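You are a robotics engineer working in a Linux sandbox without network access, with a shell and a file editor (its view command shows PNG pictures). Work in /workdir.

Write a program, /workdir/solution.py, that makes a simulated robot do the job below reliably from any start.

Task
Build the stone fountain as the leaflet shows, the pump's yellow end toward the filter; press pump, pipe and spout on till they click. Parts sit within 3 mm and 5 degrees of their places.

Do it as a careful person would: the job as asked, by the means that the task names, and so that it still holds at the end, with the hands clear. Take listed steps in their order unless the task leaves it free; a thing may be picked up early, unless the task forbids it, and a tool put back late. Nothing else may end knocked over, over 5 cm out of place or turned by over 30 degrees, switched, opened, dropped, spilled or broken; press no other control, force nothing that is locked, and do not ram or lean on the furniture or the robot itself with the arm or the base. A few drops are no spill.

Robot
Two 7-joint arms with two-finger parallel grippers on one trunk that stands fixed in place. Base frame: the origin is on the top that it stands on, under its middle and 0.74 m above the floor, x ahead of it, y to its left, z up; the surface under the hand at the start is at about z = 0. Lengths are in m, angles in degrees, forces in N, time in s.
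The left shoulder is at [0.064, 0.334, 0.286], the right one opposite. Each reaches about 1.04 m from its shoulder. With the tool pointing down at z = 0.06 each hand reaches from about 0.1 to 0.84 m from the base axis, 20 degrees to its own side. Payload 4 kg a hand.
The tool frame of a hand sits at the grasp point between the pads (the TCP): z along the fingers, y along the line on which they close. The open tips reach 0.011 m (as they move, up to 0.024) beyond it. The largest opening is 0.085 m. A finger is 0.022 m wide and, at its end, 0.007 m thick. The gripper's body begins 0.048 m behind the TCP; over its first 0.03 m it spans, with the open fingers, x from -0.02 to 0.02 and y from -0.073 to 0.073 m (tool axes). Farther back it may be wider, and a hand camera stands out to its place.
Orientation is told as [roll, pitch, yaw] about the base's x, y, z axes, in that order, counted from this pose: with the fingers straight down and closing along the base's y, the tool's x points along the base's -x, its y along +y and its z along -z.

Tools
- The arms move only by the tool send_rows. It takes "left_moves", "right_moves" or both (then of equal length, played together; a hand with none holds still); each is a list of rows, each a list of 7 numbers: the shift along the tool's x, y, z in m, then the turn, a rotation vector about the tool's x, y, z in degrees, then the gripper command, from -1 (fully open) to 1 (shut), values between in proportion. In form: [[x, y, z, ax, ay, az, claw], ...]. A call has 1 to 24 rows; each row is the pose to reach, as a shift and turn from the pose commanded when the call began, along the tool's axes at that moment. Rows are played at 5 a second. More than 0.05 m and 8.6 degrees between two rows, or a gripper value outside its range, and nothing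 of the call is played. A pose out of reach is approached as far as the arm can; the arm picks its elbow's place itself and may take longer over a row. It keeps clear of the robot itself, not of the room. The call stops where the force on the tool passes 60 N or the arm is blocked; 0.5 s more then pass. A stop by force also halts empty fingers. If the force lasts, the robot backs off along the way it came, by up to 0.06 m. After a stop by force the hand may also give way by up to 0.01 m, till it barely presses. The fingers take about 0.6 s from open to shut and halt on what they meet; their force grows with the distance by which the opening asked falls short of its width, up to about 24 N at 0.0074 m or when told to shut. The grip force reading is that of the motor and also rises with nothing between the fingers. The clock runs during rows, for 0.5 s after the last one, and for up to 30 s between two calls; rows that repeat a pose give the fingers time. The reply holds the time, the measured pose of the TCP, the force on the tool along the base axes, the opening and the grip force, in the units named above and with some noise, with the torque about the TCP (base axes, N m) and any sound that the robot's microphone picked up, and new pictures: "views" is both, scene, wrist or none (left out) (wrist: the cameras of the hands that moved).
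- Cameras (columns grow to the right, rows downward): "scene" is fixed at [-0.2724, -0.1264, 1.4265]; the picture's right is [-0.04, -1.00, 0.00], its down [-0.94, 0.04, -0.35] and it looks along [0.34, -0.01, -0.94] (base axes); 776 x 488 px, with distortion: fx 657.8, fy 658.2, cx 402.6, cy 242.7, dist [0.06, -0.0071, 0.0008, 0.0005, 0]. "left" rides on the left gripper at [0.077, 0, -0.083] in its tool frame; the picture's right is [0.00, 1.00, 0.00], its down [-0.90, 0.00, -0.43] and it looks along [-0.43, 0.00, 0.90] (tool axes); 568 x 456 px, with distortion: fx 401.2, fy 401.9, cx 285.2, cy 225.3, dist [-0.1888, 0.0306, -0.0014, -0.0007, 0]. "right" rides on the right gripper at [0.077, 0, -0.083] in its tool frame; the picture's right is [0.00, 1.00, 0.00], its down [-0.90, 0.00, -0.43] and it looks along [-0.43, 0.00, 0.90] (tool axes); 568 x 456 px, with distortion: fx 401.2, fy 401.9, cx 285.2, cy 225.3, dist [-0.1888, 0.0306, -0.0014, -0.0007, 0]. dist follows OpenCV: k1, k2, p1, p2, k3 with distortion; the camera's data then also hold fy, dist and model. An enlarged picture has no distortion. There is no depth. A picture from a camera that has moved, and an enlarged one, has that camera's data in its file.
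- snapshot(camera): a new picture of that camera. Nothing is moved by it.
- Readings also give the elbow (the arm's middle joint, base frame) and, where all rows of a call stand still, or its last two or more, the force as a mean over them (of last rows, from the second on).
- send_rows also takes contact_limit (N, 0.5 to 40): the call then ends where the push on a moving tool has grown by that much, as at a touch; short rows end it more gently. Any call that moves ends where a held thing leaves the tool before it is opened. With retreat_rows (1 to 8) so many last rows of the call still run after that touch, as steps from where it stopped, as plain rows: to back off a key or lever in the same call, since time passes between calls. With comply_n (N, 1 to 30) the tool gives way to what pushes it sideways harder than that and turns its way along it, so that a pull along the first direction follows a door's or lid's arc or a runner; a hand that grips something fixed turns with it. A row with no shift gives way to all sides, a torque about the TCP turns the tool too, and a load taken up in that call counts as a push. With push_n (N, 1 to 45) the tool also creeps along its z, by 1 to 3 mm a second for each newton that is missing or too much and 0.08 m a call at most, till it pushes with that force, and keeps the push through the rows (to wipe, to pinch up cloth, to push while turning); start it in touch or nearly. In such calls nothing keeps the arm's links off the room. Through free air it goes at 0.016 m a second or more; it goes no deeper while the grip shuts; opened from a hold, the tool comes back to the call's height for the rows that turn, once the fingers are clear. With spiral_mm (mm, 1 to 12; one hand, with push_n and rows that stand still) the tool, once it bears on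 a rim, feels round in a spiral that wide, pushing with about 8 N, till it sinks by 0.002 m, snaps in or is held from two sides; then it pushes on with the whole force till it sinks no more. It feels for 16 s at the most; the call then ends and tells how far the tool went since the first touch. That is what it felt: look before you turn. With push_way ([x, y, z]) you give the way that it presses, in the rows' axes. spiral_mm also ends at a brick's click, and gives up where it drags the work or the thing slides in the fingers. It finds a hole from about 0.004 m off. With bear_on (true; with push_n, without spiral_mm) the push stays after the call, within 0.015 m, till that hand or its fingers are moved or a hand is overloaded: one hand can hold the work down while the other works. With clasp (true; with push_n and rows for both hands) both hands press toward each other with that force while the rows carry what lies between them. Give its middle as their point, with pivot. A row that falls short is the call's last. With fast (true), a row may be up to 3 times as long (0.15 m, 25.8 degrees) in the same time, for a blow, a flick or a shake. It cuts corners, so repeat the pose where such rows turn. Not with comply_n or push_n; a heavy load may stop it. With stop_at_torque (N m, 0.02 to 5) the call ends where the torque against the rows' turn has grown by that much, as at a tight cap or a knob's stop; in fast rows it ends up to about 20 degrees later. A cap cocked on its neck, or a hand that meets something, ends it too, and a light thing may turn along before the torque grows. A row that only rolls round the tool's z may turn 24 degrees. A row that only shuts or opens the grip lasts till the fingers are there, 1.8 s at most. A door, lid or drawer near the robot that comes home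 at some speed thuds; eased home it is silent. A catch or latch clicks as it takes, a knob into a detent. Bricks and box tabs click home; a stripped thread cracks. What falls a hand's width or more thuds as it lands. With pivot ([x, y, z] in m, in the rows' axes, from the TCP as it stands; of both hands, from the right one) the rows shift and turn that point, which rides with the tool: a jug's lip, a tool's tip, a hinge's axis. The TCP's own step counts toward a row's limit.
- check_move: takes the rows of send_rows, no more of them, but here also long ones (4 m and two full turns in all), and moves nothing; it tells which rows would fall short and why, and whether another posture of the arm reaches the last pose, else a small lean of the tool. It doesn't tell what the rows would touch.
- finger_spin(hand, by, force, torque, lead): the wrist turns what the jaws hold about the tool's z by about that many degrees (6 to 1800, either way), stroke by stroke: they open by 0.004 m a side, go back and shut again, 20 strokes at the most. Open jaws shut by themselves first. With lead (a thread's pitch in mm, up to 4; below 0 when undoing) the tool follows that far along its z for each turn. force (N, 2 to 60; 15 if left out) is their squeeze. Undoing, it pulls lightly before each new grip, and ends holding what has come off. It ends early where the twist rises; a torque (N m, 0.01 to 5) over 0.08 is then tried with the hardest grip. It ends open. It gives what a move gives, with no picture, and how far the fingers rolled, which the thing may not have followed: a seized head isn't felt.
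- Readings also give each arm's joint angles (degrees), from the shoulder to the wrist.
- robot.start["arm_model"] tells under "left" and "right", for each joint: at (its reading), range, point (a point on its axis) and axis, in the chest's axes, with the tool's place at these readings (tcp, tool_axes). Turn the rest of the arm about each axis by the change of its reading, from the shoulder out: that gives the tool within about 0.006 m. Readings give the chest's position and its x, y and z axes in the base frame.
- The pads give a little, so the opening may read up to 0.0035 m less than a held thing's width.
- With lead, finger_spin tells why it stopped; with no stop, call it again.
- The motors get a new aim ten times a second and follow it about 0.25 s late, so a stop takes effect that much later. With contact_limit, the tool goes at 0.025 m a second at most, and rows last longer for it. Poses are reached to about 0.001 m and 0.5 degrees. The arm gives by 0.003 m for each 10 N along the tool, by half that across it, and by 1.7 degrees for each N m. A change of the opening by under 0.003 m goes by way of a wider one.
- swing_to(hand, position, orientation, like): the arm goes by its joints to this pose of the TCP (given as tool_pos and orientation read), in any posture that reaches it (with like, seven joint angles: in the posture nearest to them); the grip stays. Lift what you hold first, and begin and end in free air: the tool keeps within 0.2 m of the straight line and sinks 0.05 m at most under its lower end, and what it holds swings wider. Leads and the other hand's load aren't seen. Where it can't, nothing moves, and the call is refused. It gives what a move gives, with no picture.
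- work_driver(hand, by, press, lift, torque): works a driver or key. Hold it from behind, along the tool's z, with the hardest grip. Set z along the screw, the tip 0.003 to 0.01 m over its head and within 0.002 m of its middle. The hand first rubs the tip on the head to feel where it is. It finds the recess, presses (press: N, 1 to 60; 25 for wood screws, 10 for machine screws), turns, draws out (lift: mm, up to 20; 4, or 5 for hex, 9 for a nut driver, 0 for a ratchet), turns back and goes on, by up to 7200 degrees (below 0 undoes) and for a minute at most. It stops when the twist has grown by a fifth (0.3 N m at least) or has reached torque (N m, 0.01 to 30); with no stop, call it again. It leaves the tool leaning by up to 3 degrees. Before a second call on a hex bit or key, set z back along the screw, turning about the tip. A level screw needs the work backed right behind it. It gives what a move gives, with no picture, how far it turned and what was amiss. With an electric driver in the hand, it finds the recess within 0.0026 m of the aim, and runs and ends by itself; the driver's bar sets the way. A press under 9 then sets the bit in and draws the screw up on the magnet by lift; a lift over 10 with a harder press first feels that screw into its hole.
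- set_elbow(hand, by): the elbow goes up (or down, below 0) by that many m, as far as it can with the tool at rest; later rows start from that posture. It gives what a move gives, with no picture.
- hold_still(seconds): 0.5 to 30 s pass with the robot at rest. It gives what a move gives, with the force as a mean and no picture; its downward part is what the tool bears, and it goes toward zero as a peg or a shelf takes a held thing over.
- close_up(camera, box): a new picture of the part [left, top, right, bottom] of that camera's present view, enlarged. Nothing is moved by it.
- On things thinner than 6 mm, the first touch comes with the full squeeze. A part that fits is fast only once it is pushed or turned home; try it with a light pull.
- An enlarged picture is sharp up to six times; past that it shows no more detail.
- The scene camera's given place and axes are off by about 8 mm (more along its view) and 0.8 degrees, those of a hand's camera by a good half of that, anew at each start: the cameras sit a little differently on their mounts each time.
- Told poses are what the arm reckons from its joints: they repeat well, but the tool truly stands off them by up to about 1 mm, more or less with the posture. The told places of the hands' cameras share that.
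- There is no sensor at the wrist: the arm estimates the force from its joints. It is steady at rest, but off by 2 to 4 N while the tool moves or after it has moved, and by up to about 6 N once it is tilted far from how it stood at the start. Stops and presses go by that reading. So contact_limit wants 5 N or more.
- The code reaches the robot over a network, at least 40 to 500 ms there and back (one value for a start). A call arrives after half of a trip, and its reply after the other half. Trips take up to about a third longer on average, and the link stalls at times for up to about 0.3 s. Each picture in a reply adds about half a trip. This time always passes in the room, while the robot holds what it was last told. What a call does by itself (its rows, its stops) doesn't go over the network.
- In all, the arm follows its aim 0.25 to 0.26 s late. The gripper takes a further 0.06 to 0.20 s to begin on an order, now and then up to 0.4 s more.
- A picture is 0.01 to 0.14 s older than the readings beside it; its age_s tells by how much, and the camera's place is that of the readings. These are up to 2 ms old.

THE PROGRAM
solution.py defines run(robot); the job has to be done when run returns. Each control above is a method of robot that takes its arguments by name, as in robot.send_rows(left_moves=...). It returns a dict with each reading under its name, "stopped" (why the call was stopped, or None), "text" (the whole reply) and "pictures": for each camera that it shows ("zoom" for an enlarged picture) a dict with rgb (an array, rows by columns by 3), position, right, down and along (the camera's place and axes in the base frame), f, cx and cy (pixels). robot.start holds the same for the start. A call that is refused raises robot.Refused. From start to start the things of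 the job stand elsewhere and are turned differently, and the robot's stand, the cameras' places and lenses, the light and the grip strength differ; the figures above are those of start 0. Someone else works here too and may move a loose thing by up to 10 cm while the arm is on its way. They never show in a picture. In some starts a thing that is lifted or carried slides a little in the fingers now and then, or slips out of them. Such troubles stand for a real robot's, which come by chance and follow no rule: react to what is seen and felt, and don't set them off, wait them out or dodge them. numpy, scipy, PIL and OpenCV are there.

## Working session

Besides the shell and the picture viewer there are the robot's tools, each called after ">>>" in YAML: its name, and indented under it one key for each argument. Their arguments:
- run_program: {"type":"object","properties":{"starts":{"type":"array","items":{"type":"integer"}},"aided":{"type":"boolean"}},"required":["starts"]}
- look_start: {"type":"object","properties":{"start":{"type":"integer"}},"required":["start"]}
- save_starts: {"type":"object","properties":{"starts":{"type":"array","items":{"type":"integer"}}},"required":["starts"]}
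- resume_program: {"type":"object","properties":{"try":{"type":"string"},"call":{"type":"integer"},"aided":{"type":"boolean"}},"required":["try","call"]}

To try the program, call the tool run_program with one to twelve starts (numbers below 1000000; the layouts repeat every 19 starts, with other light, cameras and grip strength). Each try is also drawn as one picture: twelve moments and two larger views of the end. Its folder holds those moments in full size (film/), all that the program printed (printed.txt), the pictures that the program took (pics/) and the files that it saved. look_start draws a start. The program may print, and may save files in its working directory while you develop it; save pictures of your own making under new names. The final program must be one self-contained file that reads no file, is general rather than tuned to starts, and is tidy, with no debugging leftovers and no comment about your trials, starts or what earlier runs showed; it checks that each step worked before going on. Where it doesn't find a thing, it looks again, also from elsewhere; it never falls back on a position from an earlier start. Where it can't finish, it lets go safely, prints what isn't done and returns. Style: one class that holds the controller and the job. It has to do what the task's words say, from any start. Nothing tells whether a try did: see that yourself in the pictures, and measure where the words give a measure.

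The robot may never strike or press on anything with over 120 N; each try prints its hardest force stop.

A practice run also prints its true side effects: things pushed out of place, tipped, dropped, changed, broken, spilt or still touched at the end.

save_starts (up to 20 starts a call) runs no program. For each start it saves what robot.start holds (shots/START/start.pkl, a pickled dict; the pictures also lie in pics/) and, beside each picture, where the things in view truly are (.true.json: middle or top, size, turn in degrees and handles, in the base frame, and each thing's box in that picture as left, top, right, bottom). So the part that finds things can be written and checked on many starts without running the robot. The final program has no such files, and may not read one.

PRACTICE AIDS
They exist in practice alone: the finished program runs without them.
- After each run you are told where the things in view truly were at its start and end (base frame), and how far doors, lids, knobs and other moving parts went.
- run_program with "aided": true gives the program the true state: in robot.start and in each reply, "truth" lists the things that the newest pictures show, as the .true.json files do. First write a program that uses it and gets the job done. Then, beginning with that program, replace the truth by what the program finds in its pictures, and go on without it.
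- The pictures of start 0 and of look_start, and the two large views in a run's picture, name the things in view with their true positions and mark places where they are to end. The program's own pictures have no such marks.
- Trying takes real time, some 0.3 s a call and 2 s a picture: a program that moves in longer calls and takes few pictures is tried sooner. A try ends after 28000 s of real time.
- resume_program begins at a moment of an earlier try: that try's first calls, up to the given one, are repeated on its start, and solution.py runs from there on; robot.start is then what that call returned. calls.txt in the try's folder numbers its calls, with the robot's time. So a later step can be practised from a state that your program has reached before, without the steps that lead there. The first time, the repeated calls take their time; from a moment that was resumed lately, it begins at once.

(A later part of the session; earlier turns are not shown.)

```bash
cd /workdir && cat dev/p/4_pictures.py dev/p/5_find.py
```

```text
# Pictures

def camera_pose(picture):
    axes = np.transpose([picture['right'], picture['down'], picture['along']])
    return pose(picture['position'], Rotation.from_matrix(axes).as_matrix())


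def project(view, points):
    local = apply(inv(view.pose), points)
    return local[..., :2] / np.maximum(local[..., 2:], 1e-3) * view.f + view.centre


def ground(view, pixels, height):
    """Where the sight lines through these pixels come down to a height."""
    rays = np.column_stack([(pixels - view.centre) / view.f, np.ones(len(pixels))]) @ view.pose[:3, :3].T
    return view.pose[:3, 3] + rays * ((height - view.pose[2, 3]) / np.minimum(rays[:, 2], -0.05))[:, None]


def crosses(planes, eye, points, beyond=False):
    """Whether the sight lines from the eye to the points (or on past them) cut a convex piece."""
    slope = (points - eye) @ planes[:, :3].T
    at = -(planes[:, :3] @ eye + planes[:, 3]) / np.where(slope == 0, 1e-12, slope)
    enter = np.where(slope < 0, at, 0).max(1)
    leave = np.where(slope >= 0, at, np.inf).min(1)
    return (enter < leave) & (beyond | (enter < 0.995))


def passes(eye, points, centres, radii):
    """For each point and ball, whether the sight line from the eye to the point cuts the ball."""
    rays = points - eye
    share = np.clip(rays @ (centres - eye).T / (rays ** 2).sum(1, keepdims=True), 0, 1)
    return norm(eye + share[..., None] * rays[:, None] - centres, axis=2) < radii


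def in_picture(view, points):
    pixels = project(view, points)
    return ((pixels > 3) & (pixels < np.array(view.rgb.shape[1::-1]) - 4)).all(1)


def visible(view, points, own=None):
    """Which points are in the picture and hidden neither by the arms nor by another shape than their own."""
    eye = view.pose[:3, 3]
    seen = in_picture(view, points) & ~passes(eye, points, *view.balls).any(1)
    for shape, frame in view.hiding:
        if shape is not own:
            corners = apply(frame, np.vstack([piece.points for piece in shape]))
            middle = corners.mean(0, keepdims=True)
            near = seen & passes(eye, points, middle, norm(corners - middle, axis=1).max())[:, 0]
            if near.any():
                lines = apply(inv(frame), eye), apply(inv(frame), points[near])
                seen[near] = ~np.any([crosses(piece.planes, *lines) for piece in shape if piece.planes is not None], 0)
    return seen


def at_points(view, image, points):
    columns, rows = np.rint(project(view, points)).astype(int).T
    return image[rows.clip(0, image.shape[0] - 1), columns.clip(0, image.shape[1] - 1)]


def coloured(view, *colours):
    return np.any([cv2.inRange(view.tint, low, high) for low, high in colours], 0)


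def outline(shape, frame, view, count=200):
    """Points on the edges that the view shows of a shape, and their outward normals in the picture."""
    loops = []
    for number, piece in enumerate(shape):
        if piece.edges:
            pixels = project(view, apply(frame, piece.points))
            order = cv2.convexHull(pixels.astype(np.float32), returnPoints=False)[:, 0]
            order = np.append(order, order[0])
            sides = np.diff(pixels[order], axis=0)
            # Very long sides get fewer points, or they would drown out the ends.
            sides[norm(np.diff(piece.points[order], axis=0), axis=1) > 0.1] *= 0.25
            loops.append((number, piece.points[order], sides, np.append(0, norm(sides, axis=1).cumsum())))
    spacing = np.clip(sum(run[-1] for *_, run in loops) / count, 2, 6)
    found = []
    for number, corners, sides, run in loops:
        at = np.arange(spacing / 2, min(run[-1], 20000), spacing)
        found.append(np.column_stack([*(np.interp(at, run, values) for values in corners.T),
                                      unit(sides[np.searchsorted(run, at) - 1, ::-1] * [1, -1]), np.full(len(at), number)]))
    points, normals, owner = np.hsplit(np.vstack(found), [3, 5])
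    owner, camera = owner[:, 0].astype(int), inv(frame) @ view.pose
    outside = points + 0.0007 * normals @ camera[:3, :2].T
    bare = np.array([piece.planes is None for piece in shape])[owner]
    seen = visible(view, apply(frame, outside), shape) & ~(bare & (points[:, 2] > camera[2, 3]))
    for number, piece in enumerate(shape):
        test = seen & ~bare & (owner != number)
        if piece.planes is not None and test.any():
            seen[test] = ~crosses(piece.planes, camera[:3, 3], outside[test], piece.edges)
    return apply(frame, points[seen]), normals[seen]


def edge_strength(view, pixels, normals, span):
    """Relative contrast across the outline at each offset from -span to span pixels."""
    offsets = np.arange(-span - 1, span + 2)[None, :, None]
    colours = 0
    for side in (-2, 0, 2):
        at = (pixels + side * normals[:, ::-1] * [1, -1])[:, None] + offsets * normals[:, None]
        colours += cv2.remap(view.rgb, at.astype(np.float32), None, cv2.INTER_LINEAR, borderMode=cv2.BORDER_REPLICATE) / 3
    change = (colours[:, 2:] - colours[:, :-2]) / (ndimage.uniform_filter1d(colours[:, 1:-1], 11, axis=1) + 10)
    grey = change.mean(2, keepdims=True)
    return np.sqrt(grey[..., 0] ** 2 + 4 * ((change - grey) ** 2).sum(2))


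def peaks(strength, expected, width):
    """For each profile, the offset of the best edge near the expected one, and how clear it is."""
    span = strength.shape[1] // 2
    before, here, after = strength[:, :-2], strength[:, 1:-1], strength[:, 2:]
    offset = np.arange(1 - span, span) + np.clip(0.5 * (after - before) / np.maximum(2 * here - before - after, 1e-6), -0.5, 0.5)
    clear = np.where((here >= before) & (here > after), here ** 2 / (here ** 2 + 0.15 ** 2), 0)
    best = np.arange(len(here)), (clear * np.exp(-0.5 * ((offset - expected[:, None]) / width) ** 2)).argmax(1)
    return offset[best], clear[best]


def sensitivities(view, points, normals, about):
    """How many pixels each outline point moves outward for each of the six small motions of a frame."""
    local = apply(inv(view.pose), points)
    pull = np.column_stack([normals, -(normals * local[:, :2]).sum(1) / local[:, 2]]) * view.f / local[:, 2:]
    pull = pull @ view.pose[:3, :3].T
    return np.hstack([pull @ about[:3, :3], np.cross(points - about[:3, 3], pull) @ about[:3, :3]])


def coarse_fit(rates, strength, change, width):
    """The motion that lays most of the outline on edges, by ever finer random samples."""
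    random = np.random.default_rng(0)
    span, normal = strength.shape[1] // 2, rates.T @ rates / len(rates)
    clear = strength ** 2 / (strength ** 2 + 0.15 ** 2) * (strength == ndimage.maximum_filter1d(strength, 3, axis=1))
    best = change[None]
    while True:
        scatter = np.linalg.cholesky(inv(3 * normal / width ** 2 + np.eye(6)))
        samples = np.vstack([best, random.choice(best, 1200) + 1.3 * random.normal(size=(1200, 6)) @ scatter.T])
        blur = max(width / 3, 1.2)
        near = np.max([ndimage.maximum_filter1d(clear, 2 * round(k * blur) + 1, axis=1) * np.exp(-k * k / 2)
                       for k in (0, 0.5, 1, 1.5, 2)], 0)
        at = np.rint((samples - change) @ rates.T).astype(int) + span
        score = np.pad(near, ((0, 0), (1, 1)))[np.arange(len(rates)), np.clip(at + 1, 0, 2 * span + 2)].mean(1)
        best = samples[np.argsort(0.004 * (samples ** 2).sum(1) - score)[:25]]
        width /= 2
        if width < 1.5:
            return best[0]


def fit(shape, guess, views, about, spread):
    """Lays a shape on the edges in the views; returns its pose and the share of its outline that was found.

    spread is how far the guess may be off, in mm and degrees, along and about the axes of the frame `about`.
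    """
    scale = np.multiply(spread, np.repeat([0.001, np.pi / 180], 3))
    change, local = np.zeros(6), inv(about) @ guess
    for doubt in (1, 0.35, 0, 0, 0):
        centre = about @ nudge(change * scale)
        edges = [(view, *outline(shape, centre @ local, view)) for view in views]
        edges = [edge for edge in edges if len(edge[1]) > 10]
        if not edges:
            return guess, 0.0
        rates = np.vstack([sensitivities(*edge, pose(centre[:3, 3], about[:3, :3])) for edge in edges]) * scale
        width = doubt * np.sqrt((rates ** 2).sum(1).mean())
        strength = np.vstack([edge_strength(view, project(view, points), normals, int(np.clip(3.5 * width, 8, 120)))
                              for view, points, normals in edges])
        if doubt:
            change = coarse_fit(rates, strength, change, 1.5 * width)
            continue
        step = np.zeros(6)
        for _ in range(4):
            offset, clear = peaks(strength, rates @ step, 1.5)
            weight = clear * np.exp(-0.5 * ((offset - rates @ step) / 1.5) ** 2)
            pull = rates.T * weight * 80 * len(edges) / len(rates)
            step = np.linalg.solve(pull @ rates + np.eye(6), pull @ offset - change)
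        change = change + step
    return about @ nudge(change * scale) @ local, weight.mean()


# Finding things

# How far (mm along x, y, z and degrees about them) a thing that rests on the table may be from a guess.
RESTING = 4, 4, 0.7, 0.3, 0.3, 7


def patches(view, colours):
    """Convex outlines of the picture's patches in these colours."""
    mask = cv2.morphologyEx(coloured(view, *colours).astype(np.uint8), cv2.MORPH_OPEN, np.ones((3, 3)))
    borders = cv2.findContours(cv2.morphologyEx(mask, cv2.MORPH_CLOSE, np.ones((5, 5))), cv2.RETR_EXTERNAL, cv2.CHAIN_APPROX_SIMPLE)[0]
    return [cv2.convexHull(border)[:, 0] for border in borders if cv2.contourArea(border) > 25]


def match_patch(item, view, patch, attitudes, floor):
    """Poses, one for each attitude, of a thing that rests at a height and fills a patch; and how far their outlines miss it."""
    ways = rings((1, 0), sides=16)[:, :2]
    wanted = (patch @ ways.T).max(0)
    frames = np.array([pose(axes=axes) for axes in attitudes])
    frames[:, 2, 3] = floor - apply(frames, item.hull)[..., 2].min(1)
    pixels = np.tile(wanted @ ways / 8, (len(frames), 1))
    for _ in range(3):
        frames[:, :3, 3] = ground(view, pixels, frames[:, 2, 3])
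        miss = wanted - (project(view, apply(frames, item.hull)) @ ways.T).max(1)
        pixels += miss @ ways / 8
    return frames, np.abs(miss).mean(1) / wanted.mean()


def in_sight(view, item, frame):
    return visible(view, apply(frame, item.inside), item.shape).mean() > 0.6


def colour_share(view, item, frame):
    """How much of a thing at this pose shows its own colours, each in its place."""
    points = apply(frame, item.inside)
    seen = visible(view, points, item.shape)
    share = (at_points(view, coloured(view, *item.colours), points) & seen).sum() / max(seen.sum(), 10)
    if YELLOW in item.colours:
        yellow = at_points(view, ndimage.binary_dilation(coloured(view, YELLOW)), apply(frame, item.hull * 0.93))
        share *= 1 if item.hull[yellow, 0].sum() > 0 else 0.3
    return share


def measure(item, views, guesses, spread):
    """The pose of a thing near one of the guesses, and how well edges and colours bear it out."""
    fits = [fit(item.shape, guess, views, pose(apply(guess, item.inside).mean(0)), spread) for guess in guesses]
    return best_of((frame, support * min(1, np.mean([colour_share(view, item, frame) for view in views]) / 0.55)) for frame, support in fits)


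def slid(item, known, frame):
    """A known pose, shifted and turned on its support as little as it takes to match a measured one."""
    frames = frame @ like_turns(item)
    axes = level(frames[apart(frames, known)[1].argmin()] @ inv(known))[:3, :3] @ known[:3, :3]
    return pose((*apply(frame, item.middle)[:2], apply(known, item.middle)[2]), axes) @ pose(-item.middle)


def like_turns(item):
    return yaws(np.arange(item.alike) * 360 / item.alike)


def upended(item, frame):
    """The pose in which a part's main body fills the same space the other way up."""
    return frame @ pose(item.shape[0].points[:, 2].max() * Z, turn(Y, 180))


def handholds(item, frame):
    """Pairs of a part's holds and of the poses that it can be taken to lie in."""
    return list(product(item.holds, [frame, upended(item, frame)] if item.reversible and tilt(frame) > 45 else [frame]))


def best_of(fits):
    return max(fits, key=lambda each: each[1], default=(None, 0.0))


def half_hidden_turns(name):
    """Turns of a thing that only its finer features tell apart."""
    angles = {'basin': range(0, 360, 15), 'cover': range(0, 60, 10)}.get(name, (0, 180) if THINGS[name].alike == 1 else (0,))
    return yaws(angles)


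def look_alikes(name, frame):
    """Poses in which a part's main body fills much the same space as in this one."""
    item = PARTS[name]
    if name in ('pump', 'filter'):
        middle = up(item.shape[0].points[:, 2].max() / 2)
        return [frame @ middle @ pose(axes=axes) @ inv(middle) for axes in Rotation.create_group('O').as_matrix()]
    return [side @ each for side in (frame, upended(item, frame))[:len(item.attitudes)] for each in half_hidden_turns(name)]


def likeness(item, frames, view, image, blur):
    """For many poses, how well the silhouette lies on contrasts and the body on the thing's colour, the image's last channel."""
    def look_up(pixels):
        return cv2.remap(image, pixels.reshape(len(frames), -1, 2).astype(np.float32), None, cv2.INTER_LINEAR,
                         borderMode=cv2.BORDER_REPLICATE)

    pixels = project(view, apply(frames, item.hull[::len(item.hull) // 45]))
    corners = np.take_along_axis(pixels, (pixels @ rings((1, 0), sides=16)[:, :2].T).argmax(1)[..., None], 1)[:, None]
    sides = np.roll(corners, -1, 2) - corners
    points = corners + np.array([0.1, 0.37, 0.63, 0.9])[:, None, None] * sides
    across = unit(sides[..., ::-1] * [1, -1]) * (blur + 0.5)
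    step = look_up(points - across) - look_up(points + across)
    contrast = step[..., :3] ** 2 @ [4, 4, 1]
    weight = np.tile(np.sqrt(norm(sides[:, 0], axis=2)) + 1e-6, 4)
    edge = np.average(contrast / (contrast + 0.2 ** 2) + step[..., 3], 1, weight)
    return (edge + 0.3) * look_up(project(view, apply(frames, item.inside[:30])))[..., 3].mean(1)


def tumbled(item, views, places, free_space):
    """The likeliest poses, in any attitude, of a part whose middle is near one of these places, by ever finer random samples."""
    random, count = np.random.default_rng(0), 9000
    frames = np.tile(np.eye(4), (count, 1, 1))
    frames[:, :3, :3] = turn(Z, random.uniform(0, 360, count)) @ random.choice(item.attitudes, count)
    frames[:, :3, 3] = random.choice(places, count)
    size = norm(item.hull - item.middle, axis=1).mean()
    for scatter, keep in zip(np.geomspace(0.006, 0.0007, 12), np.geomspace(150, 10, 12).astype(int)):
        brood = np.repeat(frames, max(1500 // len(frames), 1), 0)
        steps = random.normal(0, scatter, (len(brood), 6)) * random.random((len(brood), 1))
        brood[:, :3, 3] += steps[:, :3] * [1, 1, 2]
        brood[:, :3, :3] = Rotation.from_rotvec(2 * steps[:, 3:] / size).as_matrix() @ brood[:, :3, :3]
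        score = 0
        for view in views:
            blur = 0.7 * scatter * view.f / norm(view.pose[:3, 3] - places.mean(0))
            image = cv2.GaussianBlur(np.dstack([view.tint, view.hints]).astype(np.float32), (0, 0), blur)
            score += likeness(item, brood @ pose(-item.middle), view, image, blur).reshape(len(frames), -1)
        frames = brood.reshape(len(frames), -1, 4, 4)[np.arange(len(frames)), score.argmax(1)]
        points = apply(frames, item.inside[:12] - item.middle)
        frames = frames[np.argsort(-score.max(1) * (np.minimum(free_space(points), points[..., 2]) > -0.004).mean(1) ** 2)[:keep]]
    return frames @ pose(-item.middle)


def mottling(item, view, frame):
    """The fine pattern on the top face of a stone, as a unit vector."""
    grid = np.mgrid[-0.055:0.055:0.001, -0.03:0.03:0.001]
    points = np.column_stack([grid.reshape(2, -1).T, np.full(grid[0].size, item.hull[:, 2].max())])
    flat = (clearance(item.shape, points * [1.12, 1.12, 0.99], 0) < 0) & (norm(points[:, :2], axis=1) > 0.009)
    mask = (flat & visible(view, apply(frame, points), item.shape)).reshape(grid[0].shape).astype(float)
    grey = at_points(view, view.tint[..., 2], apply(frame, points)).reshape(mask.shape)
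    fine, coarse = (ndimage.gaussian_filter(grey * mask, blur) / (ndimage.gaussian_filter(mask, blur) + 1e-9) for blur in (1, 2))
    return unit(((fine - coarse).clip(-0.03, 0.03) * mask).ravel())


def find_fallen(name, views, guesses, pattern, free_space):
    """The pose and score of a part that lies roughly like one of the guesses; the pattern of its top face tells which side is up."""
    def merit(fitted):
        frame, score = fitted
        corners = apply(frame, item.hull)
        score += 20 * min(free_space(corners).min() + 0.002, corners[:, 2].min() + 0.002, 0)
        if tilt(frame) > 75:
            return score
        return score + (0.04 if pattern is None else max(pattern @ mottling(item, view, frame) for view in views) / 2 - 0.15)

    item, loose = PARTS[name], (2, 2, 3, 5, 5, 4)
    frame, _ = measure(item, views, guesses[:6], loose)
    frame, score = max((measure(item, views, [each], loose) for each in look_alikes(name, frame)), key=merit)
    if item.reversible and tilt(frame) > 90:
        frame = upended(item, frame)
    if item.round:
        frame = frame @ yaws([np.degrees(np.arctan2(-frame[2, 1], -frame[2, 0]))])[0]
    # It likelier rests on a face than leans on something.
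    tops = [top for top in np.array(item.attitudes)[:, 2] @ frame[:3, :3].T if top[2] > 0.5]
    flat = [measure(item, views, [pose(apply(frame, item.middle), righting(top) @ frame[:3, :3]) @ pose(-item.middle)], (3, 3, 4, 0.3, 0.3, 8))
            for top in tops]
    return max([each for each in flat if merit(each) > merit((frame, score)) - 0.04], key=merit, default=(frame, score))


def find_leaflet(views):
    """The pose of the leaflet, whose pale board faces the robot, or None."""
    shares = np.linspace(0.02, 0.98, 25)[:, None]
    slope = unit(BOARD[3] - BOARD[0])
    sides = (BOARD[0], BOARD[1], slope), (BOARD[0], BOARD[3], X), (BOARD[1], BOARD[2], -X)
    inner, outer = (np.vstack([a + shares * (b - a) + offset * inward for a, b, inward in sides]) / 1000 for offset in (6, -7))
    frames = np.array([pose((x, y, 0), turn(Z, yaw)) for x, y, yaw in
                       product(np.arange(0.35, 0.85, 0.008), np.arange(-0.5, 0.3, 0.008), range(-102, -77, 4))])
    score = 0
    for view in views:
        pale = np.pad(ndimage.binary_closing(coloured(view, PAPER), iterations=2)[1:-1, 1:-1], 1)
        hits = at_points(view, pale, apply(frames, inner).reshape(-1, 3)) & ~at_points(view, pale, apply(frames, outer).reshape(-1, 3))
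        hits = (hits & in_picture(view, apply(frames, outer).reshape(-1, 3))).reshape(len(frames), 3, -1).mean(2)
        score = np.maximum(score, hits)
    best = (score[:, 0] * (0.3 + score[:, 1] + score[:, 2])).argmax()
    return frames[best] if score[best, 0] > 0.4 and score[best, 1:].max() > 0.2 else None
```

```bash
cd /workdir && cat dev/p/6_motion.py dev/p/7_look.py
```

```text
class FountainBuilder:
    """Controls the two arms and does the job. A step that fails raises RuntimeError and is taken again."""

    def __init__(self, robot):
        self.robot, self.readings = robot, robot.start
        self.random = np.random.default_rng(0)
        self.arms = [self.new_arm('left'), self.new_arm('right')]
        self.places = {'mast': pose(), 'unseen': pose(), 'wall': pose(0.6 * X), 'side': pose(-0.55 * Y)}
        self.places.update({f'{arm.name} foot': pose(arm.points[0] * [1, 1, 0]) for arm in self.arms})
        self.built, self.fallen, self.last_seen, self.patterns = ['basin'], set(), {}, {}
        self.table_tint = {}
        self.clicked, self.basin_in_doubt, self.setbacks = set(), False, 0

    def new_arm(self, name):
        arm = upright_arm(self.readings['arm_model'][name], self.readings['chest position'])
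        arm.name, arm.width, arm.parked, arm.goal, arm.failed = name, OPEN, False, PARKED, []
        arm.load = arm.grip = arm.hold = None
        arm.aim = self.tool(arm)
        arm.lens = self.readings['pictures'][name]
        arm.mount = inv(arm.aim) @ camera_pose(arm.lens)
        return arm

    # Readings and room to move

    def tool(self, arm):
        axes = Rotation.from_euler('xyz', self.readings[f'{arm.name}_orientation'], degrees=True).as_matrix()
        return pose(self.readings[f'{arm.name}_tool_pos'], axes @ TOOL_DOWN)

    def joints(self, arm):
        return np.array(self.readings[f'{arm.name}_joint angles'])

    def opening(self, arm):
        return self.readings[f'{arm.name}_opening']

    def missing(self):
        return [name for name in PARTS if name not in self.built]

    def other(self, arm):
        return self.arms[arm is self.arms[0]]

    def balls(self, arm, joints, width, laden=False):
        """Centres for each posture, and radii, of the balls round an arm, its hand and, if laden, its load."""
        frames, hand = link_frames(arm, joints), hand_balls(width)
        if laden and arm.load:
            load = THINGS[arm.load]
            points = apply(arm.grip, np.vstack([load.inside[:40], load.hull[::len(load.hull) // 30]]))
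            hand = np.vstack([hand, np.column_stack([points, np.zeros(len(points))])])
        centres = [apply(frames[:, link], [[*arm.points[0, :2], height]]) for link, height, _ in ARM_BALLS]
        centres.append(apply(frames[:, 6] @ arm.tool, hand[:, :3]))
        return np.concatenate(centres, 1), np.append([radius for *_, radius in ARM_BALLS], hand[:, 3])

    def gaps(self, arm, joints, width, skip=None, laden=False, others=None):
        """For each posture, how far each moving ball is from the room, the other arm and the arm's own root."""
        centres, radii = self.balls(arm, joints, width, laden)
        other = self.other(arm)
        far_centres, far_radii = self.balls(other, self.joints(other) if others is None else others, OPEN)
        big = far_radii > 0.015
        gap = (norm(centres[:, :, None] - far_centres[:, big], axis=3) - far_radii[big]).min(2) - 0.012
        gap[:, 10:] = np.minimum(gap[:, 10:], (norm(centres[:, 10:, None] - centres[:, None, :6], axis=3) - radii[:6]).min(2))
        gap = np.minimum(gap, centres[..., 2]) - radii
        for name, frame in self.places.items():
            if name != skip:
                margin = 0.008 if name in ('wall', 'side', 'leaflet') else 0
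                gap = np.minimum(gap, clearance(THINGS[name].shape, apply(inv(frame), centres), radii + margin))
        gap[:, :10] -= 0.015
        return gap[:, 4:]

    def free_space(self, name, points, radius=0):
        """How far balls are from everything but one thing."""
        return np.min([clearance(THINGS[other].shape, apply(inv(frame), points), radius)
                       for other, frame in self.places.items() if other != name], 0)

    def table_space(self, name, points, radius=0):
        """How far balls are from the table's edges and from everything but one thing."""
        aside = np.abs(points[..., 1] - self.places['basin'][1, 3]) if 'basin' in self.places else 0
        return np.minimum(np.minimum(points[..., 0] + 0.055, 0.57 - aside) - radius, self.free_space(name, points, radius))

    def ways_out(self, name, frame, tools, width):
        """For tool poses at a part, the cost and direction of drawing both clear: steeply if there is room, else along the fingers."""
        balls, hull = hand_balls(width), PARTS[name].hull
        centres, corners = apply(tools, balls[:, :3]), apply(frame, hull[::len(hull) // 12])
        fits = self.free_space(name, centres, balls[:, 3]).min(1) > 0
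        costs, ways = np.full(len(tools), np.inf), unit(Z - tools[:, :3, 1] * tools[:, 2:3, 1])
        guided = self.rise(name, frame) > 0.04 or (name == 'pipe' and tilt(frame) < 20)
        for toll, way in [(0, ways.copy()), (2, -tools[:, :3, 2])][:2 - guided]:
            index = np.flatnonzero(fits & (costs > toll))
            shifts = np.linspace(0, HOVER, 12)[:, None, None, None] * way[index, None]
            room = self.free_space(name, centres[index, :FINGER_BALLS] + shifts, balls[:FINGER_BALLS, 3]).min((0, 2))
            overlap = np.maximum(-self.free_space(name, corners + shifts[::2]), 0).max(2)
            cost = np.where(room > 0, toll + 3 * shortfall(room, 0.005) + 1500 * (overlap.max(0) - overlap[0]), np.inf)
            better = cost < costs[index]
            costs[index[better]], ways[index[better]] = cost[better], way[index[better]]
        return costs, ways

    def stances(self, arm, targets, lifts, width, skip=None):
        """For each tool pose, the cost of coming onto it from where it is shifted by its lift, and the best posture to begin in."""
        costs, tops, lifts = np.full(len(targets), np.inf), np.zeros((len(targets), 7)), np.broadcast_to(lifts, (len(targets), 3))
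        index, top = postures(arm, shifted(targets, lifts))
        joints, cost = top, (top[:, 2] / 90) ** 2 + (top[:, 4] / 110) ** 4 + np.abs(top - self.joints(arm)).max(1) / 200
        cost += sum(8 * shortfall(np.abs(top - each).max(1), 70) for each in arm.failed)
        for share in (1, 0.5, 0) if lifts.any() else (1,):
            if len(index):
                joints, there = follow(arm, joints, shifted(targets[index], share * lifts[index]), 3)
                room = joint_room(arm, joints)
                gaps = self.gaps(arm, joints, OPEN if share == 1 else width, skip, others=PARKED)
                cost = cost + shortfall(room, 25) + 20 * shortfall(room, 11) + 0.4 * shortfall(np.abs(joints[:, 5]), 15)
                cost = cost + 0.7 * shortfall(gaps, 0.02).sum(1)
                good = there & (room > 3) & (gaps.min(1) > 0)
                index, top, joints, cost = index[good], top[good], joints[good], cost[good]
        for k in np.argsort(-cost):
            costs[index[k]], tops[index[k]] = cost[k], top[k]
        return costs, tops

    def can_reach(self, arm, target, width, skip=None, margin=0.0):
        """Whether the tool can go from where it is straight to a pose."""
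        joints, start = [self.joints(arm)], self.tool(arm)
        change = inv(start) @ target
        change = np.append(change[:3, 3], Rotation.from_matrix(change[:3, :3]).as_rotvec())
        for share in (0.25, 0.5, 0.75, 1):
            joints, there = follow(arm, joints, start @ nudge(share * change))
            if not there[0] or joint_room(arm, joints)[0] < 2 or self.gaps(arm, joints, width, skip, True).min() < margin:
                return False
        return True

    # Moves

    def note(self, reply):
        """Keeps a reply's readings and whether a click was heard; returns why the call was stopped, if it was."""
        self.readings = reply
        if 'snap' in str(reply.get('heard', '')):
            self.clicked.update(self.missing()[:1])
        return reply['stopped']

    def move(self, arm, target, step=0.02, rest=0, **options):
        """Moves the tool along a straight line; returns why it was stopped, if it was."""
        change = inv(arm.aim) @ target
        row = np.append(change[:3, 3], Rotation.from_matrix(change[:3, :3]).as_rotvec(degrees=True))
        count = int(np.clip(np.ceil(max(norm(row[:3]) / step, norm(row[3:]) / 6)), 1, 24 - rest))
        rows = [[*(row * min(k / count, 1)).tolist(), 1 - 2 * arm.width / OPEN] for k in range(1, count + rest + 1)]
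        stopped = self.note(self.robot.send_rows(**{f'{arm.name}_moves': rows}, **options))
        short = stopped or 'push_n' in options or apart(self.tool(arm), target)[0] > 0.0055
        arm.aim, arm.parked = self.tool(arm) if short else target, False
        return stopped

    def set_fingers(self, arm, width):
        arm.width = float(min(width, OPEN))
        self.move(arm, arm.aim, rest=1)

    def swing(self, arm, start, goal):
        """Goes straight from one posture to another, by halves where the tool's path is too curved for one swing."""
        path = tool_poses(arm, np.linspace(start, goal, 20))
        places, angles = path[:, :3, 3], Rotation.from_matrix(path[-1, :3, :3] @ TOOL_DOWN).as_euler('xyz', degrees=True)
        reply = None
        if (norm(places - np.linspace(places[0], places[-1], 20), axis=1).max() < 0.15
                and places[:, 2].min() > places[[0, -1], 2].min() - 0.03):
            try:
                reply = self.robot.swing_to(hand=arm.name, position=places[-1].tolist(), orientation=angles.tolist(), like=goal.tolist())
            except self.robot.Refused:
                if np.abs(goal - start).max() < 20:
                    raise
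        if reply is None:
            self.swing(arm, start, (start + goal) / 2)
            self.swing(arm, (start + goal) / 2, goal)
            return
        stopped = self.note(reply)
        arm.aim = self.tool(arm) if stopped else path[-1]
        self.check_load(arm)
        if stopped:
            raise RuntimeError(f'the {arm.name} arm was stopped on its way')

    def way_cost(self, arm, way):
        """The cost of a chain of postures: for its length, for coming near things, and for carrying a part high or over them."""
        joints = np.vstack([np.linspace(a, b, int(np.abs(a - b).max() / 2.5) + 3) for a, b in zip(way, way[1:])])
        gaps, places = self.gaps(arm, joints, arm.width, laden=True).min(1), tool_poses(arm, joints)[:, :3, 3]
        run = np.append(0, norm(np.diff(places, axis=0), axis=1).cumsum())
        wanted = np.minimum(np.minimum(gaps[0] + 0.2 * run, gaps[-1] + 0.2 * (run[-1] - run)), 0.025)
        if (gaps < np.minimum(wanted - 0.004, 0.005)).any():
            return np.inf
        cost = ((wanted - gaps).max() / 0.005) ** 2 + np.abs(np.diff(way, axis=0)).max(1).sum() / 100 + 0.2 * len(way)
        if arm.load:
            below = [clearance(THINGS[name].shape, apply(inv(frame), places * [1, 1, 0]), 0) < 0.045
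                     for name, frame in self.places.items() if name not in self.built[1:]]
            cost += np.diff(run) @ (40 * places[1:, 2] + 8 * np.any(below, 0)[1:])
        return cost

    def travel(self, arm, goal):
        """Takes the arm to a posture by the best of a number of ways, with ever wider detours while none is clear."""
        start, arm.goal, arm.parked = self.joints(arm), goal, False
        best = np.array([start, goal]) if not arm.load else route(arm, start, goal, np.zeros((2, 3)), 0, np.zeros(3))
        least = self.way_cost(arm, best)
        for attempt in range(200):
            if least < (attempt - 25 * bool(arm.load)) / 2 + 3:
                break
            lifts = self.random.uniform(0.01, min(0.08 + attempt / 400, 0.3), (2, 1)) * (self.random.random((2, 1)) < 0.6)
            lifts = lifts * unit(Z + self.random.normal(0, attempt / 400, (2, 3)))
            way = route(arm, start, goal, lifts, self.random.random(), self.random.normal(0, 0.01 + attempt / 1200, 3))
            cost = self.way_cost(arm, way)
            if cost < least:
                least, best = cost, way
        if np.isinf(least):
            raise RuntimeError(f'the {arm.name} arm has no clear way')
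        for a, b in zip(best, best[1:]):
            self.swing(arm, a, b)

    def park(self, arm):
        if not arm.parked:
            self.travel(arm, PARKED)
            if arm.width < OPEN and not arm.load:
                self.set_fingers(arm, OPEN)
            arm.parked = True

    def check_load(self, arm):
        """Raises if the fingers have closed further than the part that they should hold allows."""
        if arm.load and self.opening(arm) < max(arm.width + 0.0012, arm.hold.width / 2):
            name, arm.load = arm.load, None
            self.lose(name, self.tool(arm))
            raise RuntimeError(f'the {name} is not between the fingers')

    def lose(self, name, frame):
        """Notes that a part lies somehow, perhaps near this pose."""
        self.places.pop(name, None)
        self.fallen.add(name)
        self.last_seen[name] = frame[:3, 3]

    # Looking

    def outlook(self, arm, tool):
        """A view without a new picture: where a hand's camera looks at a tool pose, and what is in its way."""
        lens = arm.lens
        view = SimpleNamespace(pose=tool @ arm.mount, f=lens['f'], rgb=lens['rgb'], centre=np.array([lens['cx'], lens['cy']]))
        view.hiding = [(THINGS[name].shape, frame) for name, frame in self.places.items() if name not in ROOM]
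        view.hiding.append((finger_shape(self.opening(arm)), tool))
        if arm.load:
            view.hiding.append((THINGS[arm.load].shape, tool @ arm.grip))
        centres, radii = zip(*(self.balls(each, self.joints(each), OPEN) for each in self.arms))
        centres, radii = np.hstack(centres)[0], np.hstack(radii)
        far = norm(centres - view.pose[:3, 3], axis=1) > 0.2
        view.balls = centres[far], radii[far]
        return view

    def look(self, arm, around=None):
        """An undistorted view from a hand's camera, enlarged on points if they are given."""
        view = self.outlook(arm, self.tool(arm))
        size = np.array(view.rgb.shape[1::-1])
        middle = half = size / 2
        if around is not None:
            flat = np.clip((project(view, around) - view.centre) / view.f, -1, 1)
            pixels = np.clip(flat * (1 + 0.9 * arm.lens['dist'][0] * (flat ** 2).sum(1, keepdims=True)) * view.f + view.centre, 0, size)
            half = half * np.clip((np.ptp(pixels, axis=0) / size).max(), 0.3, 1)
            middle = np.clip((pixels.min(0) + pixels.max(0)) / 2, half, size - half)
        box = [round(value) for value in (*(middle - half), *(middle + half))]
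        picture = self.robot.close_up(camera=arm.name, box=box)['pictures']['zoom']
        view.f, view.centre = picture['f'], np.array([picture['cx'], picture['cy']]) - 0.5
        view.rgb = cv2.GaussianBlur(picture['rgb'].astype(np.float32), (0, 0), 0.7)
        self.balance(view, arm.name)
        return view

    def balance(self, view, camera):
        """Gives the view its colours relative to the table's, which is the commonest colour where the table is in sight."""
        logs = np.log(view.rgb + 8)
        tint = np.dstack([logs[..., 0] - logs[..., 1], logs[..., 2] - logs[..., 1], logs[..., 1]])
        pixels = np.array(list(product(range(4, tint.shape[1], 12), range(4, tint.shape[0], 12))))
        points = ground(view, pixels, 0)
        points = points[(np.abs(points[:, :2] - [0.28, -0.05]) < [0.3, 0.5]).all(1)]
        samples = at_points(view, tint, points[visible(view, points)])
        if camera not in self.table_tint:
            crowd = (norm(samples[:, None, :2] - samples[:, :2], axis=2) < 0.03).sum(1)
            self.table_tint[camera] = samples[crowd.argmax()]
        samples = samples[norm(samples[:, :2] - self.table_tint[camera][:2], axis=1) < 0.07]
        if len(samples) > 150:
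            self.table_tint[camera] = np.median(samples, 0)
        view.tint = tint - self.table_tint[camera]

    def calibrate(self, arm, views):
        """Finds from the open fingers' pads how the hand's camera sits on its mount, and corrects its views."""
        pads = pad_shape()
        local = [SimpleNamespace(**{**vars(view), 'pose': arm.mount, 'hiding': [], 'balls': (np.zeros((0, 3)), 0)}) for view in views]
        seen, _ = best_of(fit(pads, up(shift), local, pose(), [4] * 3 + [0.35] * 3) for shift in (-0.014, -0.007, 0, 0.007, 0.014))
        seen, support = fit(pads, pose(seen[:3, 3]), local, pose(), [1] * 3 + [0.5] * 3)
        if support > 0.65:
            change = inv(arm.mount) @ inv(seen) @ arm.mount
            arm.mount = arm.mount @ change
            for view in views:
                view.pose = view.pose @ change
        return support > 0.65

    def is_vacant(self, name, frame):
        """Whether a thing could be at this pose: over the table, and where nothing else is."""
        return (self.table_space(name, apply(frame, THINGS[name].inside)) < 0).mean() < 0.25

    def spot(self, name, view):
        """The pose and score of a thing whose place is not known, from the patch of its colour that fits it best."""
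        item, guesses = THINGS[name], []
        for patch in patches(view, item.colours):
            frames, misses = match_patch(item, view, patch, turn(Z, np.arange(0, 180 / item.alike, 7.5)), 0)
            guess = frames[misses.argmin()]
            if misses.min() < 0.3 and (name in self.built or self.is_vacant(name, guess)) and in_sight(view, item, guess):
                guesses += list(guess @ half_hidden_turns(name))
        return measure(item, [view], guesses, RESTING)

    def survey(self, view, wanted=None, turns=np.eye(4)[None]):
        """Brings the places of the loose things up to date with a view; a thing that has gone from its place is forgotten."""
        names = ['basin', 'stand', *PARTS]
        for name in names:
            item, known = THINGS[name], self.places.get(name)
            if known is not None and (name == wanted or (name not in self.built and in_sight(view, item, known))):
                frame, score = measure(item, [view], known @ turns if name == wanted else [known], RESTING)
                self.places[name], self.last_seen[name] = slid(item, known, frame), known[:3, 3]
                if score < (0.3 if name in self.fallen else 0.55 if name == wanted else 0.45):
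                    del self.places[name]
        found = {name: self.spot(name, view) for name in names if name not in (*self.places, *self.fallen, 'pipe')}
        for name, (frame, score) in sorted(found.items(), key=lambda each: -each[1][1]):
            if score > 0.6 and self.is_vacant(name, frame):
                self.places[name] = level(frame * [[1], [1], [0], [1]])
        if 'stand' in self.places and 'pipe' not in (*self.places, *self.fallen):
            standing = up(0.012) @ self.places['stand']
            if measure(THINGS['pipe'], [view], [standing], RESTING)[1] > 0.58:
                self.places['pipe'] = standing

    def follow_leaflet(self, views):
        """Brings the place of the leaflet up to date, if it has been pushed."""
        known, shape = self.places['leaflet'], THINGS['leaflet'].shape
        frame, support = fit(shape, known, views, known, (10, 15, 0.1, 0.01, 0.01, 4))
        if support > max(0.55, fit(shape, known, views, known, (1, 1, 0.1, 0.01, 0.01, 0.3))[1] + 0.15):
            self.places['leaflet'] = frame
            for view in views:
                view.hiding = [(each, frame if each is shape else place) for each, place in view.hiding]

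    def overviews(self):
        """Yields views from one lookout after another, each of which has been surveyed."""
        for arm, lookout in product(sorted(self.arms, key=lambda arm: arm.parked), LOOKOUTS[[1, 2, 0, 3]]):
            self.park(self.other(arm))
            self.travel(arm, lookout)
            view = self.look(arm)
            self.follow_leaflet([view])
            self.survey(view)
            yield view

    def look_from_sides(self, arm, tool, points, own=None, count=2):
        """Enlarged views of points, from places round a tool pose that lie far apart and show them best."""
        shifts = np.array([shift for shift in rings((0.02, 0), (0.04, 0), (0.06, 0), sides=8)
                           if self.can_reach(arm, pose(shift) @ tool, arm.width, margin=0.008)])
        if not len(shifts):
            raise RuntimeError('there is no room to look from')
        worth = np.array([visible(self.outlook(arm, pose(shift) @ tool), points, own).mean() for shift in shifts])
        picks = np.array(list(product(range(len(shifts)), repeat=count)))
        spacing = norm(shifts[picks] - shifts[np.roll(picks, 1, 1)], axis=2).min(1)
        views = []
        for shift in shifts[picks[(worth[picks].sum(1) + 9 * np.minimum(spacing, 0.09) - 2 * spacing).argmax()]]:
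            self.carry(arm, pose(shift) @ tool)
            views.append(self.look(arm, np.vstack([points + offset for offset in rings((0.012, 0), sides=4)])))
        return views

    def hints(self, name, view):
        """An image that is 1 where a view shows a part's colours, but less where a known thing accounts for them."""
        image = coloured(view, *PARTS[name].colours).astype(float)
        for other, frame in self.places.items():
            item, covered = THINGS[other], np.zeros(image.shape, np.uint8)
            corners = apply(frame, item.hull + 0.003 * unit(item.hull - item.middle))
            if other not in ROOM and in_picture(view, apply(frame, item.inside)).any():
                cv2.fillConvexPoly(covered, cv2.convexHull(project(view, corners).clip(-30000, 30000).astype(np.int32)), 1)
                image[(covered > 0) & (coloured(view, *item.colours) if item.colours else True)] *= 0.3
        return image

    def strays(self, name, view):
        """Places on the table where a view shows a part's colours and no known thing accounts for them."""
        item, found = PARTS[name], []
        mask = self.hints(name, view)[::2, ::2] == 1
        points = ground(view, 2 * np.argwhere(mask)[:, ::-1], 0.005)
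        view = SimpleNamespace(**{**vars(view), 'hiding': view.hiding + [(THINGS['mast'].shape, pose())]})
        mask[mask] = visible(view, points) & (self.table_space(name, points) > 0)
        labels, count = ndimage.label(ndimage.binary_opening(mask, np.ones((2, 2))))
        for number in range(1, count + 1):
            patch = labels == number
            place = ground(view, 2 * np.argwhere(patch)[:, ::-1], 0.01).mean(0)
            area = patch.sum() * (2 * norm(place - view.pose[:3, 3]) / view.f) ** 2
            border = ndimage.binary_dilation(patch, iterations=4) & ~patch
            if area > 0.25 * np.sort(np.ptp(item.hull, axis=0))[1:].prod() and coloured(view, TABLE)[::2, ::2][border].mean() > 0.2:
                found.append(place)
        return sorted(found, key=lambda place: norm(place - self.last_seen.get(name, 0)))

    def look_down(self, spot, radius, height):
        """Views from three sides of what lies round a spot, up to a height; none if no hand gets above it."""
        shifts = [np.zeros(3), *rings((0.08, 0), sides=4)]
        tools = [pose((*spot[:2], z), turn(Z, yaw) @ TOOL_DOWN @ turn(Y, 25)) @ pose(-0.08 * X)
                 for yaw, z in product(range(0, 360, 20), (height + 0.21, height + 0.27))]
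        tools, toll = np.array([pose(shift) @ tool for shift in shifts for tool in tools]), 40 * norm(shifts, axis=1).repeat(len(tools))
        options = [(arm, *self.stances(arm, tools, 0, OPEN)) for arm in self.arms]
        arm, costs, tops = min(options, key=lambda option: (option[1] + toll).min() + option[0].parked)
        if np.isinf(costs.min()):
            return []
        self.park(self.other(arm))
        self.travel(arm, tops[(costs + toll).argmin()])
        return self.look_from_sides(arm, arm.aim, rings((radius, 0.03), (0.05, height), sides=16) + spot * [1, 1, 0], count=3)

    def examine(self, name, spot):
        """Looks down on a spot for a part that may lie there in any way; returns its pose and score."""
        item = PARTS[name]
        views = self.look_down(spot, 0.08 + norm(item.hull - item.middle, axis=1).max(), 0.03)
        if not views:
            return None, 0.0
        self.follow_leaflet(views)
        places = self.random.uniform((-0.11, -0.11, 0.004), (0.11, 0.11, 0.17), (200000, 3)) + spot * [1, 1, 0]
        for view in views:
            view.hints = self.hints(name, view)
            places = places[at_points(view, ndimage.grey_closing(view.hints, 7), places) > self.random.random(len(places))]
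        places = places[(self.table_space(name, places) > 0.002) & np.any([visible(view, places) for view in views], 0)]
        if not len(places):
            return None, 0.0
        space = partial(self.table_space, name)
        frame, score = find_fallen(name, views, tumbled(item, views, places, space), self.patterns.get(name), space)
        return frame, score * self.is_vacant(name, frame) * any(in_sight(view, item, frame) for view in views)

    def suspects(self, name):
        """Yields spots where a part may be: in sight of the hand, where it was last seen, in the basin, and all over the table."""
        for arm in self.arms:
            if not arm.parked:
                view = self.look(arm)
                self.survey(view)
                yield from self.strays(name, view)[:1]
        if name in self.fallen:
            basin, last = self.places['basin'][:3, 3], self.last_seen[name]
            yield from [basin, last] if norm((basin - last)[:2]) < 0.13 else [last, basin]
        for view in self.overviews():
            yield from [None] + self.strays(name, view)
        yield from (self.places[each][:3, 3] for each in ('basin', 'cover', 'stand') if each in self.places)
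        yield from apply(self.places['basin'], rings((0.14, 0), sides=6))

    def locate(self, name):
        """Makes sure that a part's place is known; a doubtful match counts only if there is no better one anywhere."""
        tried, fits = [], []
        for spot in () if name in self.places else self.suspects(name):
            if name not in self.places and spot is not None and all(norm((spot - each)[:2]) > 0.05 for each in tried):
                tried.append(spot)
                fits.append(self.examine(name, spot))
            if name in self.places or best_of(fits)[1] > 0.7:
                break
        if name not in self.places:
            if best_of(fits)[1] < 0.45:
                raise RuntimeError(f'the {name} is not to be found')
            self.places[name] = best_of(fits)[0]

    def shift_fountain(self, change):
        """Notes that the basin, with what is built into it, stands shifted and turned on the table."""
        for name in self.built:
            self.places[name] = up(-change[2, 3]) @ change @ self.places[name]

    def find_basin(self):
        """Looks for the basin anew."""
        for view in self.overviews():
            view.hiding = [each for each in view.hiding if all(each[0] is not THINGS[name].shape for name in self.built)]
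            frame, score = self.spot('basin', view)
            if score > 0.4:
                known, self.basin_in_doubt = self.places['basin'], False
                axes = known[:3, :3] if 'cover' in self.built else level(frame)[:3, :3]
                return self.shift_fountain(pose(frame[:3, 3], axes) @ inv(known))
        raise RuntimeError('the basin is not to be seen')

    def get_ready(self):
        """Calibrates the hands' cameras, finds the leaflet and the table's end, and takes stock of the things."""
        views = []
        for arm in self.arms[::-1]:
            self.park(self.other(arm))
            own = []
            for lookout in LOOKOUTS:
                self.travel(arm, lookout)
                own.append(self.look(arm))
                if len(own) >= 3 and self.calibrate(arm, own):
                    break
            else:
                raise RuntimeError(f'the {arm.name} camera does not show its fingers')
            views += own
        self.take_stock(views)
        views = self.overviews()
        while not {'basin', *PARTS} <= set(self.places) and next(views, None):
            pass
        if 'basin' not in self.places:
            raise RuntimeError('the basin is not to be seen')

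    def take_stock(self, views):
        leaflet = find_leaflet(views)
        if leaflet is None:
            raise RuntimeError('the leaflet is not to be seen')
        leaflet, _ = fit(THINGS['leaflet'].shape, leaflet, views, leaflet, (6, 6, 0.1, 0.01, 0.01, 2))
        self.places.pop('unseen', None)
        table = np.vstack([ground(view, np.argwhere(ndimage.binary_erosion(coloured(view, TABLE), iterations=4))[::20, ::-1], 0)
                           for view in views])
        self.places.update(leaflet=leaflet, wall=pose((leaflet[0, 3] + 0.11) * X), side=pose(np.percentile(table[:, 1], 0.2) * Y))
        for view in views:
            view.hiding += [(THINGS[name].shape, frame) for name, frame in self.places.items() if name not in ROOM]
            self.survey(view)
```

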